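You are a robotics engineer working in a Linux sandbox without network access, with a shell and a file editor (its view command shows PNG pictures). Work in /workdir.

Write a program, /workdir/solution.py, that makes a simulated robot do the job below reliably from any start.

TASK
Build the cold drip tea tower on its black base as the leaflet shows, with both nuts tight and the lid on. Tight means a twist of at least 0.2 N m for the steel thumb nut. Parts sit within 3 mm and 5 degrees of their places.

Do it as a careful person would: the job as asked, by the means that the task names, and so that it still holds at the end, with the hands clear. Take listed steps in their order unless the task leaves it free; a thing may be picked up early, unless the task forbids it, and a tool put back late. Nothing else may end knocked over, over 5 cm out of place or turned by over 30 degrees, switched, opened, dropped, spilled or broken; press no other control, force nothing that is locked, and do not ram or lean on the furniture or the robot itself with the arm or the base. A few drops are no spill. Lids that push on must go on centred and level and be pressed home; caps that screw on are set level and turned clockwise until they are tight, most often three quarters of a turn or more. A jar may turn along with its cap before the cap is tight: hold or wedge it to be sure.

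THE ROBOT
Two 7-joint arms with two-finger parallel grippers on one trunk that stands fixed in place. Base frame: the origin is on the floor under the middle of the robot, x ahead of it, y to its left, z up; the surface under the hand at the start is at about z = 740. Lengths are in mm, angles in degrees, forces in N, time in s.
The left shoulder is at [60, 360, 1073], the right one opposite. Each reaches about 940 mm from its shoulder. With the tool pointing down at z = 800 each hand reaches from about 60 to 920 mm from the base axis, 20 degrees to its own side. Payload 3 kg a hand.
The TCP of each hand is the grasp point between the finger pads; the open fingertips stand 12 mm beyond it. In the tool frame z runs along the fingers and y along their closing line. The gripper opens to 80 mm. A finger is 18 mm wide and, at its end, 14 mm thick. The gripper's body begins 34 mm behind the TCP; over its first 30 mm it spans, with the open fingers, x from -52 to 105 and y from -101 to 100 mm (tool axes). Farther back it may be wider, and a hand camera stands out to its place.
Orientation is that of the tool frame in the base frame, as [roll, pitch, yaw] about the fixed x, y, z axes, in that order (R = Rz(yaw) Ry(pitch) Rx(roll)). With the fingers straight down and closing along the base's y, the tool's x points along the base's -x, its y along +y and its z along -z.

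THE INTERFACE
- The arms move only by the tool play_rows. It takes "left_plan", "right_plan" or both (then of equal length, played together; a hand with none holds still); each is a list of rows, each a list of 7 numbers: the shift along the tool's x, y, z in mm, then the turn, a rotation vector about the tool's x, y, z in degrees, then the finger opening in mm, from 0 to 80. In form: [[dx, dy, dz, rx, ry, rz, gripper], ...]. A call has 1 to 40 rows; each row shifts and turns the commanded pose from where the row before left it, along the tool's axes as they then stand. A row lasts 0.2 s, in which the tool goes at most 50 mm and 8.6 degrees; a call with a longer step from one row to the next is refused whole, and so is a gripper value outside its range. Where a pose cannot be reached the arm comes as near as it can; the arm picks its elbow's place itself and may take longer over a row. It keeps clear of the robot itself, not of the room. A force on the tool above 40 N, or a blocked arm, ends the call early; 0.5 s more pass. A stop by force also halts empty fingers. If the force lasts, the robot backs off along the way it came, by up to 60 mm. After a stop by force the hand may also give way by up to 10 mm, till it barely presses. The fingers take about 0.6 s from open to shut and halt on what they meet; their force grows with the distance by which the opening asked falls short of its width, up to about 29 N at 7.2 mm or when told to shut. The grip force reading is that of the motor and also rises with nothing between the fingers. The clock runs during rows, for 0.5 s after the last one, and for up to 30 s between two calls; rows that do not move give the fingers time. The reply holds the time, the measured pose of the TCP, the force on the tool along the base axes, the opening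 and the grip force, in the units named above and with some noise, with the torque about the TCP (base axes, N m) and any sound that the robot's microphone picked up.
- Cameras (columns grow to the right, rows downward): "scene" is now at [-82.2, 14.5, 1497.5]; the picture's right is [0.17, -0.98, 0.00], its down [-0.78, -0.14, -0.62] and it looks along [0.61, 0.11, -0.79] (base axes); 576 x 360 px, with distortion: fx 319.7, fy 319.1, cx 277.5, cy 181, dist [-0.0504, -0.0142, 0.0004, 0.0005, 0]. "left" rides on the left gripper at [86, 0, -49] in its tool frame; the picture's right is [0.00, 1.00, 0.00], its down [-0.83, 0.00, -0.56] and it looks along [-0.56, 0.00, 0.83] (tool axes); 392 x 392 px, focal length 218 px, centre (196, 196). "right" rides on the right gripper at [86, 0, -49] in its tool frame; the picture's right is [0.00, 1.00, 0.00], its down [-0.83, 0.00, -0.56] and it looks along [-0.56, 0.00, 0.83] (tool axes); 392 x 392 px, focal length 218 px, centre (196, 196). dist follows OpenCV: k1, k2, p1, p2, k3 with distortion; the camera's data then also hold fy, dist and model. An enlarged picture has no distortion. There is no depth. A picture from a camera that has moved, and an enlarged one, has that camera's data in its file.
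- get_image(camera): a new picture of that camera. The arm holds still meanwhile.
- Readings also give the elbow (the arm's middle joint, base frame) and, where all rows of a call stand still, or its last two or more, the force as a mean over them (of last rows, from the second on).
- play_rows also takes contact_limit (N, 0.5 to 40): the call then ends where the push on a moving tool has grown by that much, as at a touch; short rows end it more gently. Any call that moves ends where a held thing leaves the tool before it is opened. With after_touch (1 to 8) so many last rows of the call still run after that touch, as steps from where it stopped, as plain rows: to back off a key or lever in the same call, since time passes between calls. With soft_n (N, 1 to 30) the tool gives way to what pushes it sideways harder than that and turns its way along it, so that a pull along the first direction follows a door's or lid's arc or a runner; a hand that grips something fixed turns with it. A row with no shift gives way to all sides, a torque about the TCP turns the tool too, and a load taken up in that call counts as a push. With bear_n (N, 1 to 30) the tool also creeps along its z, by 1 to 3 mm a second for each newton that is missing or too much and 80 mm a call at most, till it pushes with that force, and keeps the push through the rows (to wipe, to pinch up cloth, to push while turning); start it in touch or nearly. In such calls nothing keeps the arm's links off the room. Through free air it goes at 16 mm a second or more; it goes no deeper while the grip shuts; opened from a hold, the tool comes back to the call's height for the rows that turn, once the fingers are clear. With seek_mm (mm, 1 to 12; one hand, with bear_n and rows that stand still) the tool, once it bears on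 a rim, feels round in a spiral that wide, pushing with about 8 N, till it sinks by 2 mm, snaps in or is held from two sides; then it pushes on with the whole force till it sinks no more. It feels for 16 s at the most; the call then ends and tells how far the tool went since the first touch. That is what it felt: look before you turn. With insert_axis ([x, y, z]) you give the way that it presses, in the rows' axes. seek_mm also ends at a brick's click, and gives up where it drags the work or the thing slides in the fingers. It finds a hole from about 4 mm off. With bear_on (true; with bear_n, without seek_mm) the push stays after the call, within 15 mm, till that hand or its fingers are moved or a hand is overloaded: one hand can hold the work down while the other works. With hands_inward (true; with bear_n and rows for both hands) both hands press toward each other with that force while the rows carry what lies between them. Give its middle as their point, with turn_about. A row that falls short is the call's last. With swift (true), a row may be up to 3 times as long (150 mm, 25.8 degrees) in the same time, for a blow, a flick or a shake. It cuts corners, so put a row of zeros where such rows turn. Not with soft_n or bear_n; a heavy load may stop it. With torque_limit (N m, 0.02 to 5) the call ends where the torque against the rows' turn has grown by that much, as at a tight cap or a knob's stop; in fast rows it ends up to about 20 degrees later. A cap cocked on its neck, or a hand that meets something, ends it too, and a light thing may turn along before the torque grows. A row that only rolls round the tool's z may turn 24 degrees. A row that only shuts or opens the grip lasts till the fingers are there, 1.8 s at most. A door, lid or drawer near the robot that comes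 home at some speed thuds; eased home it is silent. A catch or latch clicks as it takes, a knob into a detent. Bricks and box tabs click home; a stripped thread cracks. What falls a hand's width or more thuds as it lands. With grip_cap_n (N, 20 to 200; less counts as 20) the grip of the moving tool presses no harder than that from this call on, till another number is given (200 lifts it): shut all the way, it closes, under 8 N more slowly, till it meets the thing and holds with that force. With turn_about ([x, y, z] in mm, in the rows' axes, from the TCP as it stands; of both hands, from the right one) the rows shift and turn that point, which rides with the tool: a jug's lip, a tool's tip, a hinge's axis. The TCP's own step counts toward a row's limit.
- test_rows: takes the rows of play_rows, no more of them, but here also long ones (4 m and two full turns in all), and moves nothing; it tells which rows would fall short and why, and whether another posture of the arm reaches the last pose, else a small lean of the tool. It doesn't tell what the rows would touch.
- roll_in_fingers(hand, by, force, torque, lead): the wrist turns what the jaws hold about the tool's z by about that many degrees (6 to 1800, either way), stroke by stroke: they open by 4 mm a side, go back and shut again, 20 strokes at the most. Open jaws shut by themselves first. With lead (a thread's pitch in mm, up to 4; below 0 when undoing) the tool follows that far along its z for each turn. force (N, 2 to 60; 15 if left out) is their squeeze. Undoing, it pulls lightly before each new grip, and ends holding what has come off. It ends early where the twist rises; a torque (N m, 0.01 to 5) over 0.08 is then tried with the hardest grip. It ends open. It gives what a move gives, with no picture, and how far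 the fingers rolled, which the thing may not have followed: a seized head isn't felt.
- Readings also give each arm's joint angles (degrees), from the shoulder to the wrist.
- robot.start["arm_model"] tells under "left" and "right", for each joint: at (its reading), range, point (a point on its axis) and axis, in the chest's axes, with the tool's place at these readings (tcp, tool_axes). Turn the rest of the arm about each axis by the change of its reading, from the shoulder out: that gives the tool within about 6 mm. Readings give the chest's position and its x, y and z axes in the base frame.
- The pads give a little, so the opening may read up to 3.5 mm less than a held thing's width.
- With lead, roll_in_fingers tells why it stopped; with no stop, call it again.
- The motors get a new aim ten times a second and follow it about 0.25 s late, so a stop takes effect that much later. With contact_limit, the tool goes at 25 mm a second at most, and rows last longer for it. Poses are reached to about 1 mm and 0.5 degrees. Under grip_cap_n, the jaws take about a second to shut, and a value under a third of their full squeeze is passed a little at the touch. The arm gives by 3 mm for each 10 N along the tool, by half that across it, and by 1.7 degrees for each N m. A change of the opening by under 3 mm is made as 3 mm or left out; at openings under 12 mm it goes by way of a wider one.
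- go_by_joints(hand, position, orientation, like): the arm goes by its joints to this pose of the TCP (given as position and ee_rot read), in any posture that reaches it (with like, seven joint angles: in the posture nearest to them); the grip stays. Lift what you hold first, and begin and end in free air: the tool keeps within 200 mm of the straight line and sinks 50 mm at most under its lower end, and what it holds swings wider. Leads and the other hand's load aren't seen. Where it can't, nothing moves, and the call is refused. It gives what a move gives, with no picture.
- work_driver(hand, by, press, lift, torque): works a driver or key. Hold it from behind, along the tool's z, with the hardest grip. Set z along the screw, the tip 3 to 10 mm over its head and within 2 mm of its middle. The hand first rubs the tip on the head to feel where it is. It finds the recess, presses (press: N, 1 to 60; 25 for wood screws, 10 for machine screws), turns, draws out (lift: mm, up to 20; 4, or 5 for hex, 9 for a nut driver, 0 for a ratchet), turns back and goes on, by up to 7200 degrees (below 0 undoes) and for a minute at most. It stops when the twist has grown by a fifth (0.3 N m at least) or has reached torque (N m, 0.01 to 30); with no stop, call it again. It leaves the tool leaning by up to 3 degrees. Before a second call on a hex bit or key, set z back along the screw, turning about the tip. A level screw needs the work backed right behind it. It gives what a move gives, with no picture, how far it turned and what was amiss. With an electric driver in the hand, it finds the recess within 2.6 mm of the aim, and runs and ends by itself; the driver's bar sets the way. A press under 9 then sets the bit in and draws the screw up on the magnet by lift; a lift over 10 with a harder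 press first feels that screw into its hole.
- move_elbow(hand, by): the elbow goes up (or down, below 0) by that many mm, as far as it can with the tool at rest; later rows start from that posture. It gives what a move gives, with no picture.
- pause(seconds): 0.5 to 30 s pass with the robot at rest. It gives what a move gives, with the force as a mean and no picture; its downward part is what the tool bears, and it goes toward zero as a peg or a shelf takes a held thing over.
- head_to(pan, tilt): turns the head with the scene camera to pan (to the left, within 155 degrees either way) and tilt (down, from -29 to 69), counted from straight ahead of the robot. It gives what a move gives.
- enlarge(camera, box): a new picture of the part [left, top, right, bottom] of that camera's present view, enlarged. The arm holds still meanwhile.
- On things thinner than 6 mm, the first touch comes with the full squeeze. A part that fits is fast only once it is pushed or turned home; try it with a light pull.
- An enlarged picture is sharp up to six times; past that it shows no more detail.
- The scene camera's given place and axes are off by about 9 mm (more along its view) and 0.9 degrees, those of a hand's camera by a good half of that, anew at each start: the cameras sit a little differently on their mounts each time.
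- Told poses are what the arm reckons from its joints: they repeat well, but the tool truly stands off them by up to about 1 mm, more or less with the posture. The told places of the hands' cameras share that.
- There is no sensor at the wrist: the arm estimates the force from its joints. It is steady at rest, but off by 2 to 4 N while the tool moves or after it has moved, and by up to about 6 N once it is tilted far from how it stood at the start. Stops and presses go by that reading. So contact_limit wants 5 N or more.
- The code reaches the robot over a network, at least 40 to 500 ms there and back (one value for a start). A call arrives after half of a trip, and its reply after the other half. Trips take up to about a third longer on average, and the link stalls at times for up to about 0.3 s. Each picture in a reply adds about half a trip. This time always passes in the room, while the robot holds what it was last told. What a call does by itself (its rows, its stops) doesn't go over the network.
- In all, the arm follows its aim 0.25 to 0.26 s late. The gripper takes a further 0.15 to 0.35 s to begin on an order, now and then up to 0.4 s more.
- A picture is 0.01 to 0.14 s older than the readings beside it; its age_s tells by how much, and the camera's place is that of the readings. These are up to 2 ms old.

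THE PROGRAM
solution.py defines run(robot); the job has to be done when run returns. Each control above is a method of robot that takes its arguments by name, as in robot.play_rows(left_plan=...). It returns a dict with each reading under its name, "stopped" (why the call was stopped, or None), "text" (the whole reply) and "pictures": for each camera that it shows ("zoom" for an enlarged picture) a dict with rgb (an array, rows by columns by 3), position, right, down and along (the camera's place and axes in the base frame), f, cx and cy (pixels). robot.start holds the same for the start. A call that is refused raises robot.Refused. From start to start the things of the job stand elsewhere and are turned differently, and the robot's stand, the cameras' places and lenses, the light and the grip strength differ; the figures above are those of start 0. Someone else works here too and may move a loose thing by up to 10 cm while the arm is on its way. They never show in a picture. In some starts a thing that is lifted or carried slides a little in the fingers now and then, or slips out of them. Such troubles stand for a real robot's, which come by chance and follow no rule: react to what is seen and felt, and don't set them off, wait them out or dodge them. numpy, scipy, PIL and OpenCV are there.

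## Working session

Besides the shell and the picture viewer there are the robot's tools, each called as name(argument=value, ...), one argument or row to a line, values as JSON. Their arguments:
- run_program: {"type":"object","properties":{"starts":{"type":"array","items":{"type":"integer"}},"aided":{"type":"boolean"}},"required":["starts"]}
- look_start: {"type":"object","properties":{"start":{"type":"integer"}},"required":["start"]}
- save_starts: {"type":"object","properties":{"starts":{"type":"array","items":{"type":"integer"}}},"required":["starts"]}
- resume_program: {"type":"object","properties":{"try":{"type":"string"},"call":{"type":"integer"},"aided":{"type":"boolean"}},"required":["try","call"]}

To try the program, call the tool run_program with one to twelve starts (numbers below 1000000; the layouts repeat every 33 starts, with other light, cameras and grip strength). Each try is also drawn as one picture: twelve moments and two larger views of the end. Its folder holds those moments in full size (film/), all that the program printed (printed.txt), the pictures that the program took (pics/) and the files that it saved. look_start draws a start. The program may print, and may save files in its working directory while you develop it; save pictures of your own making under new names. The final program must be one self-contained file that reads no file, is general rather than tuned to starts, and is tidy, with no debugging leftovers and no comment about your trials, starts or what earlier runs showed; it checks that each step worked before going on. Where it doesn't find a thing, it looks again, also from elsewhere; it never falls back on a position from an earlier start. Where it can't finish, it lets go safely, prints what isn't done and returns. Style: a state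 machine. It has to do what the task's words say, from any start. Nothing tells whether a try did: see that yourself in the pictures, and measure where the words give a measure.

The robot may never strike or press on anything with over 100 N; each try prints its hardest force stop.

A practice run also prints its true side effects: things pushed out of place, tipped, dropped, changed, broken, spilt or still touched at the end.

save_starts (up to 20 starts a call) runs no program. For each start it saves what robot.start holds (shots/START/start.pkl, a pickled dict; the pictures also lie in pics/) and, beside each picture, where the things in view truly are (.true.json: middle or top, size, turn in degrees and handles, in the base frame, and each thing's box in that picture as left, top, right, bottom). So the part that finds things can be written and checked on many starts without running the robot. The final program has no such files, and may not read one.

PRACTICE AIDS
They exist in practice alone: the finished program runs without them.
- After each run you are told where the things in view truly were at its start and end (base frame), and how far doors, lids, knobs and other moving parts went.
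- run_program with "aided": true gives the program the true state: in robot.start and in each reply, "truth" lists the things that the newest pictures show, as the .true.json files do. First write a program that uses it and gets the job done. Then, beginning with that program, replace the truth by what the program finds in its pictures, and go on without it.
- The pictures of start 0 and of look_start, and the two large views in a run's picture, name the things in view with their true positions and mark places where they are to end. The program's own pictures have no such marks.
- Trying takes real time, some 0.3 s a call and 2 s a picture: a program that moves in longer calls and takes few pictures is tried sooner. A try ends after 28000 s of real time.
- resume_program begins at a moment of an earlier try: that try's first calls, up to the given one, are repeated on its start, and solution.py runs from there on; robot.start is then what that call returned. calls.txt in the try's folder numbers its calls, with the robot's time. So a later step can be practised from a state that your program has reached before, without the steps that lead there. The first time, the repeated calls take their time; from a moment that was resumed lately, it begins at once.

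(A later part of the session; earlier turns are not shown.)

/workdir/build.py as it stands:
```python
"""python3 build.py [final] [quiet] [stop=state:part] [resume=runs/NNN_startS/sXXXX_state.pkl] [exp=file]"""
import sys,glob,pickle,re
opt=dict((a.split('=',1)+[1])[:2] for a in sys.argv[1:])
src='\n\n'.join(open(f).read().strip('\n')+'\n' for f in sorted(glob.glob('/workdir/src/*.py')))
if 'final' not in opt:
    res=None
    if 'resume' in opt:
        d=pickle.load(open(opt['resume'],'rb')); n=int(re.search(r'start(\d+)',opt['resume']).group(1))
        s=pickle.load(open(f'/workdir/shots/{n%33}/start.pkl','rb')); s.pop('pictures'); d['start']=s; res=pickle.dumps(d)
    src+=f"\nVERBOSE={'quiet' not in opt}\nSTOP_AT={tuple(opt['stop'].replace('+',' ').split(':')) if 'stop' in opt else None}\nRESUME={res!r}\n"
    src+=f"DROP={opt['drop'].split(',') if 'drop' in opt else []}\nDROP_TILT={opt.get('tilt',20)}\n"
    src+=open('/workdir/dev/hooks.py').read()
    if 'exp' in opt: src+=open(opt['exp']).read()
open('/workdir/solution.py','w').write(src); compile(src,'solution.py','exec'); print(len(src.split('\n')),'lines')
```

View /workdir/v/a.png

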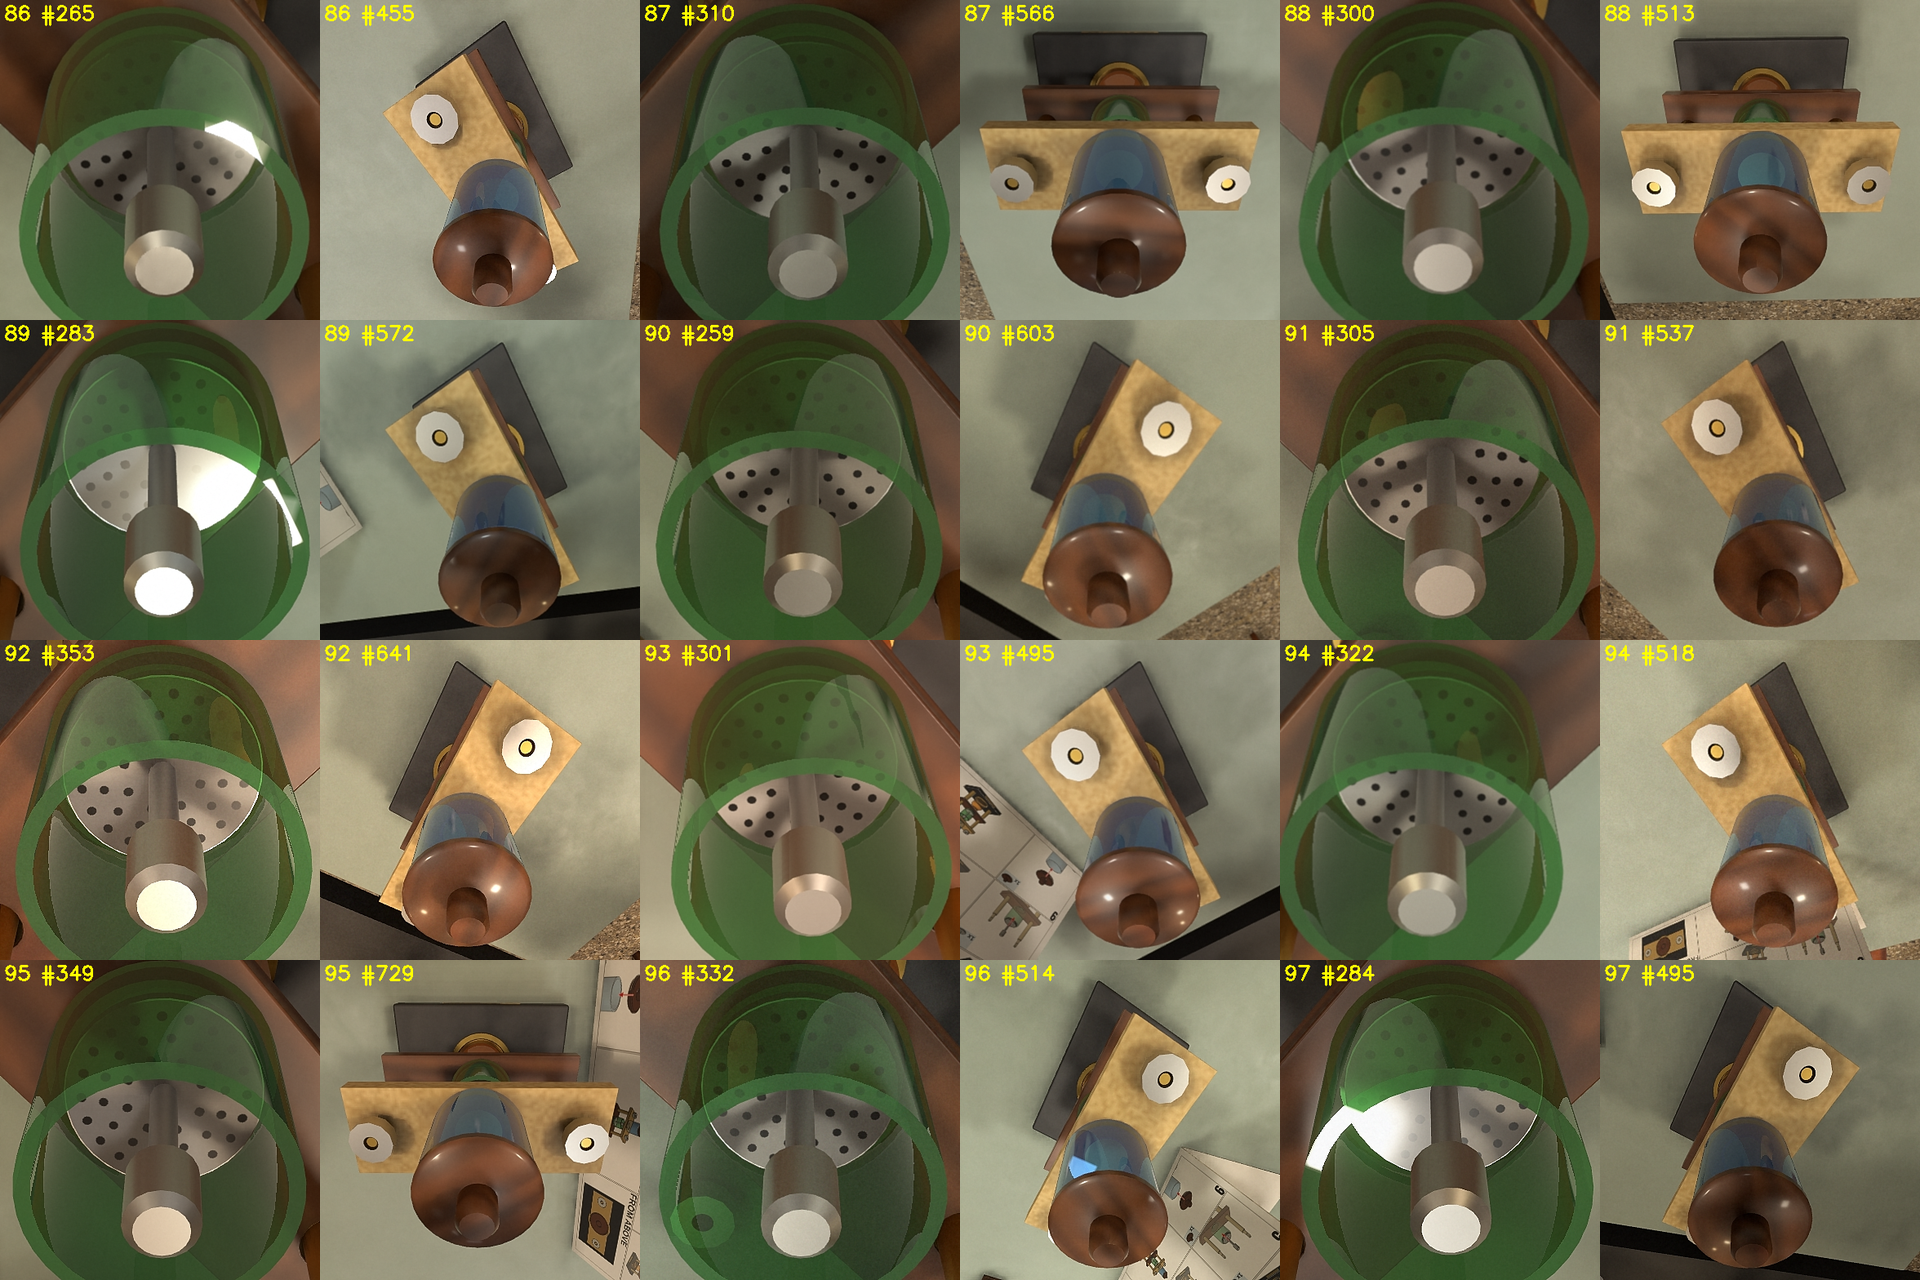

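```bash
cd /workdir && python3 build.py
```

```text
2424 lines
```

run_program(
  starts=[89,90,92,95,72,79,81],
  aided=true,
)

```text
start 89: the program ran to its end; ended at 1238 s after 472 calls; force stops 0; side effects: none; picture: runs/026_start89/film.png
truly, at the start (base frame, mm): tea tower base middle [492.0, 43.0, 852.0], turned 21.0 degrees; amber tea flask middle [752.0, 118.0, 773.0], turned 148.0 degrees; green leaf glass middle [876.0, 49.0, 778.0], turned -13.0 degrees; blue water glass middle [323.0, 174.0, 786.0], turned -51.0 degrees; dark lower shelf middle [656.0, 75.0, 747.0], turned 85.0 degrees; pale upper shelf middle [741.0, -127.0, 747.0], turned -167.0 degrees; leaf sieve middle [539.0, -147.0, 769.0], turned -115.0 degrees; wooden tower lid middle [444.0, -159.0, 756.0], turned -90.0 degrees; steel thumb nut middle [425.0, 181.0, 748.0], turned 46.0 degrees; steel thumb nut middle [261.0, 39.0, 748.0], turned -54.0 degrees; tea tower leaflet middle [600.0, 385.0, 873.0], turned 9.0 degrees
truly, at the end (base frame, mm): tea tower base middle [491.0, 44.0, 852.0], turned 22.0 degrees; amber tea flask middle [492.0, 44.0, 797.0], turned -149.0 degrees; green leaf glass middle [491.0, 44.0, 874.0], turned -87.0 degrees; blue water glass middle [492.0, 44.0, 974.0], turned -29.0 degrees; dark lower shelf middle [491.0, 44.0, 851.0], turned -158.0 degrees; pale upper shelf middle [491.0, 43.0, 943.0], turned -158.0 degrees; wooden tower lid middle [492.0, 45.0, 1028.0], turned 87.0 degrees; steel thumb nut middle [432.0, 20.0, 958.0], turned -71.0 degrees; steel thumb nut middle [551.0, 68.0, 958.0], turned -91.0 degrees
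The tower is built.
calls 471 pics 121 t 1238 cpu 54

start 90: the program ran to its end; ended at 1231 s after 556 calls; force stops 0; side effects: none; picture: runs/026_start90/film.png
truly, at the start (base frame, mm): tea tower base middle [548.0, -133.0, 852.0], turned 15.0 degrees; amber tea flask middle [651.0, 13.0, 773.0], turned 34.0 degrees; green leaf glass middle [789.0, -153.0, 778.0], turned 104.0 degrees; blue water glass middle [275.0, -63.0, 786.0], turned -110.0 degrees; dark lower shelf middle [837.0, -61.0, 747.0], turned 2.0 degrees; pale upper shelf middle [642.0, -304.0, 747.0], turned 11.0 degrees; leaf sieve middle [401.0, 54.0, 769.0], turned -140.0 degrees; wooden tower lid middle [291.0, -264.0, 756.0], turned 65.0 degrees; steel thumb nut middle [311.0, -171.0, 748.0], turned -49.0 degrees; steel thumb nut middle [391.0, -95.0, 748.0], turned 109.0 degrees; tea tower leaflet middle [689.0, 188.0, 873.0], turned 3.0 degrees
truly, at the end (base frame, mm): tea tower base middle [548.0, -133.0, 852.0], turned 14.0 degrees; amber tea flask middle [548.0, -133.0, 797.0], turned 133.0 degrees; green leaf glass middle [548.0, -132.0, 874.0], turned 71.0 degrees; blue water glass middle [548.0, -133.0, 974.0], turned 115.0 degrees; dark lower shelf middle [548.0, -132.0, 851.0], turned -166.0 degrees; pale upper shelf middle [548.0, -133.0, 943.0], turned -165.0 degrees; wooden tower lid middle [548.0, -133.0, 1028.0], turned 68.0 degrees; steel thumb nut middle [486.0, -149.0, 958.0], turned 178.0 degrees; steel thumb nut middle [610.0, -117.0, 958.0], turned 131.0 degrees
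approach, lid: it found no way there; nothing moved
The tower is built.
calls 544 pics 149 t 1231 cpu 80

start 92: the program ran to its end; ended at 1201 s after 475 calls; force stops 0; side effects: none; picture: runs/026_start92/film.png
truly, at the start (base frame, mm): tea tower base middle [462.0, 85.0, 852.0], turned 0.0 degrees; amber tea flask middle [845.0, 8.0, 773.0], turned 58.0 degrees; green leaf glass middle [856.0, 183.0, 778.0], turned -140.0 degrees; blue water glass middle [432.0, 283.0, 786.0], turned -54.0 degrees; dark lower shelf middle [645.0, -121.0, 747.0], turned 83.0 degrees; pale upper shelf middle [690.0, 128.0, 747.0], turned 59.0 degrees; leaf sieve middle [522.0, -58.0, 769.0], turned -97.0 degrees; wooden tower lid middle [348.0, -138.0, 756.0], turned 138.0 degrees; steel thumb nut middle [462.0, -111.0, 748.0], turned -14.0 degrees; steel thumb nut middle [522.0, 195.0, 748.0], turned 110.0 degrees; tea tower leaflet middle [758.0, 353.0, 873.0], turned -5.0 degrees
truly, at the end (base frame, mm): tea tower base middle [462.0, 85.0, 852.0], turned -1.0 degrees; blue water glass middle [463.0, 86.0, 974.0], turned -55.0 degrees; dark lower shelf middle [462.0, 86.0, 851.0], turned -1.0 degrees; pale upper shelf middle [462.0, 86.0, 943.0], turned -1.0 degrees; wooden tower lid middle [463.0, 86.0, 1028.0], turned -13.0 degrees; steel thumb nut middle [526.0, 84.0, 958.0], turned 154.0 degrees; steel thumb nut middle [398.0, 86.0, 958.0], turned -112.0 degrees
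The tower is built.
calls 475 pics 113 t 1201 cpu 62

start 95: the program ran to its end; ended at 2577 s after 1395 calls; force stops 0; side effects: none; picture: runs/026_start95/film.png
truly, at the start (base frame, mm): tea tower base middle [526.0, 63.0, 852.0], turned -93.0 degrees; amber tea flask middle [837.0, -159.0, 773.0], turned -23.0 degrees; green leaf glass middle [911.0, 223.0, 778.0], turned -101.0 degrees; blue water glass middle [317.0, 255.0, 786.0], turned -176.0 degrees; dark lower shelf middle [649.0, -60.0, 747.0], turned -94.0 degrees; pale upper shelf middle [797.0, 28.0, 747.0], turned 13.0 degrees; leaf sieve middle [464.0, -180.0, 769.0], turned -160.0 degrees; wooden tower lid middle [330.0, -41.0, 756.0], turned 116.0 degrees; steel thumb nut middle [379.0, 68.0, 748.0], turned -111.0 degrees; steel thumb nut middle [311.0, 61.0, 748.0], turned -175.0 degrees; tea tower leaflet middle [613.0, 283.0, 873.0], turned 0.0 degrees
truly, at the end (base frame, mm): tea tower base middle [526.0, 63.0, 852.0], turned -93.0 degrees; amber tea flask middle [527.0, 64.0, 797.0], turned -138.0 degrees; green leaf glass middle [990.0, 259.0, 778.0], turned -102.0 degrees; blue water glass middle [317.0, 255.0, 786.0], turned -176.0 degrees; dark lower shelf middle [526.0, 64.0, 851.0], turned -93.0 degrees; pale upper shelf middle [797.0, 28.0, 747.0], turned 13.0 degrees; leaf sieve middle [464.0, -180.0, 769.0], turned -160.0 degrees; wooden tower lid middle [330.0, -41.0, 756.0], turned 116.0 degrees; steel thumb nut middle [379.0, 68.0, 748.0], turned -111.0 degrees; steel thumb nut middle [311.0, 61.0, 748.0], turned -175.0 degrees
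lift, flask: the part has left the fingers
survey, flask: the flask is not seen
choose, green glass: neither hand can get at the part
Not done; these are not in the tower: green glass, sieve, pale shelf, first nut, second nut, blue glass, lid.
calls 1395 pics 503 t 2577 cpu 1302

start 72: the program ran to its end; ended at 1382 s after 608 calls; force stops 0; side effects: none; picture: runs/026_start72/film.png
truly, at the start (base frame, mm): tea tower base middle [447.0, 106.0, 852.0], turned -166.0 degrees; amber tea flask middle [877.0, 0.0, 773.0], turned -9.0 degrees; green leaf glass middle [883.0, 90.0, 778.0], turned -5.0 degrees; blue water glass middle [282.0, -21.0, 786.0], turned 29.0 degrees; dark lower shelf middle [630.0, 89.0, 747.0], turned -79.0 degrees; pale upper shelf middle [726.0, 31.0, 747.0], turned 86.0 degrees; leaf sieve middle [447.0, -109.0, 769.0], turned 80.0 degrees; wooden tower lid middle [421.0, -23.0, 756.0], turned -179.0 degrees; steel thumb nut middle [622.0, -35.0, 748.0], turned -110.0 degrees; steel thumb nut middle [494.0, -19.0, 748.0], turned -77.0 degrees; tea tower leaflet middle [563.0, 323.0, 873.0], turned 6.0 degrees
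truly, at the end (base frame, mm): tea tower base middle [447.0, 106.0, 852.0], turned -166.0 degrees; green leaf glass middle [447.0, 106.0, 874.0], turned 3.0 degrees; blue water glass middle [447.0, 106.0, 974.0], turned -142.0 degrees; dark lower shelf middle [447.0, 105.0, 851.0], turned 15.0 degrees; pale upper shelf middle [447.0, 106.0, 943.0], turned -166.0 degrees; leaf sieve middle [447.0, 106.0, 892.0], turned 137.0 degrees; wooden tower lid middle [447.0, 106.0, 1028.0], turned -122.0 degrees; steel thumb nut middle [385.0, 90.0, 958.0], turned -73.0 degrees
lift, second nut: the part has left the fingers
lift, lid: the part has left the fingers
The tower is built.
calls 608 pics 153 t 1382 cpu 98

start 79: the program ran to its end; ended at 1918 s after 769 calls; force stops 0; side effects: none; picture: runs/026_start79/film.png
truly, at the start (base frame, mm): tea tower base middle [480.0, -19.0, 852.0], turned -16.0 degrees; amber tea flask middle [857.0, 88.0, 773.0], turned -132.0 degrees; green leaf glass middle [894.0, -103.0, 778.0], turned 104.0 degrees; blue water glass middle [520.0, 115.0, 786.0], turned -15.0 degrees; dark lower shelf middle [643.0, -2.0, 747.0], turned 92.0 degrees; pale upper shelf middle [766.0, -182.0, 747.0], turned 86.0 degrees; leaf sieve middle [398.0, 191.0, 769.0], turned -112.0 degrees; wooden tower lid middle [438.0, -164.0, 756.0], turned -23.0 degrees; steel thumb nut middle [291.0, -66.0, 748.0], turned 76.0 degrees; steel thumb nut middle [624.0, -194.0, 748.0], turned -151.0 degrees; tea tower leaflet middle [656.0, 287.0, 873.0], turned 0.0 degrees
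truly, at the end (base frame, mm): tea tower base middle [481.0, -19.0, 852.0], turned -16.0 degrees; amber tea flask middle [481.0, -18.0, 797.0], turned 9.0 degrees; green leaf glass middle [481.0, -18.0, 874.0], turned -145.0 degrees; blue water glass middle [481.0, -19.0, 974.0], turned -78.0 degrees; dark lower shelf middle [480.0, -19.0, 851.0], turned 164.0 degrees; pale upper shelf middle [481.0, -19.0, 943.0], turned 164.0 degrees; leaf sieve middle [481.0, -18.0, 892.0], turned 2.0 degrees; wooden tower lid middle [482.0, -19.0, 1028.0], turned 79.0 degrees; steel thumb nut middle [542.0, -36.0, 958.0], turned -110.0 degrees; steel thumb nut middle [419.0, -1.0, 958.0], turned 11.0 degrees
set_down, dark shelf: the part has left the fingers
lift, green glass: the part has left the fingers
carry, pale shelf: the part has left the fingers
lift, lid: the part has left the fingers
The tower is built.
calls 766 pics 200 t 1918 cpu 158

start 81: the program ran to its end; ended at 1540 s after 646 calls; force stops 0; side effects: none; picture: runs/026_start81/film.png
truly, at the start (base frame, mm): tea tower base middle [481.0, -99.0, 852.0], turned 2.0 degrees; amber tea flask middle [754.0, -192.0, 773.0], turned 160.0 degrees; green leaf glass middle [822.0, -84.0, 778.0], turned 87.0 degrees; blue water glass middle [350.0, -261.0, 786.0], turned 169.0 degrees; dark lower shelf middle [658.0, -95.0, 747.0], turned 82.0 degrees; pale upper shelf middle [721.0, -337.0, 747.0], turned -174.0 degrees; leaf sieve middle [500.0, 29.0, 769.0], turned 133.0 degrees; wooden tower lid middle [327.0, -43.0, 756.0], turned -48.0 degrees; steel thumb nut middle [517.0, -197.0, 748.0], turned 43.0 degrees; steel thumb nut middle [506.0, -320.0, 748.0], turned 87.0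 degrees; tea tower leaflet middle [672.0, 185.0, 873.0], turned -3.0 degrees
truly, at the end (base frame, mm): tea tower base middle [481.0, -99.0, 852.0], turned 3.0 degrees; amber tea flask middle [481.0, -99.0, 797.0], turned 147.0 degrees; green leaf glass middle [482.0, -99.0, 874.0], turned 162.0 degrees; blue water glass middle [481.0, -99.0, 974.0], turned -57.0 degrees; dark lower shelf middle [482.0, -99.0, 851.0], turned -177.0 degrees; pale upper shelf middle [481.0, -99.0, 943.0], turned -178.0 degrees; wooden tower lid middle [481.0, -99.0, 1028.0], turned -139.0 degrees; steel thumb nut middle [545.0, -96.0, 958.0], turned 165.0 degrees; steel thumb nut middle [417.0, -102.0, 958.0], turned 159.0 degrees
lift, flask: the part has left the fingers
The tower is built.
calls 646 pics 171 t 1540 cpu 141
```

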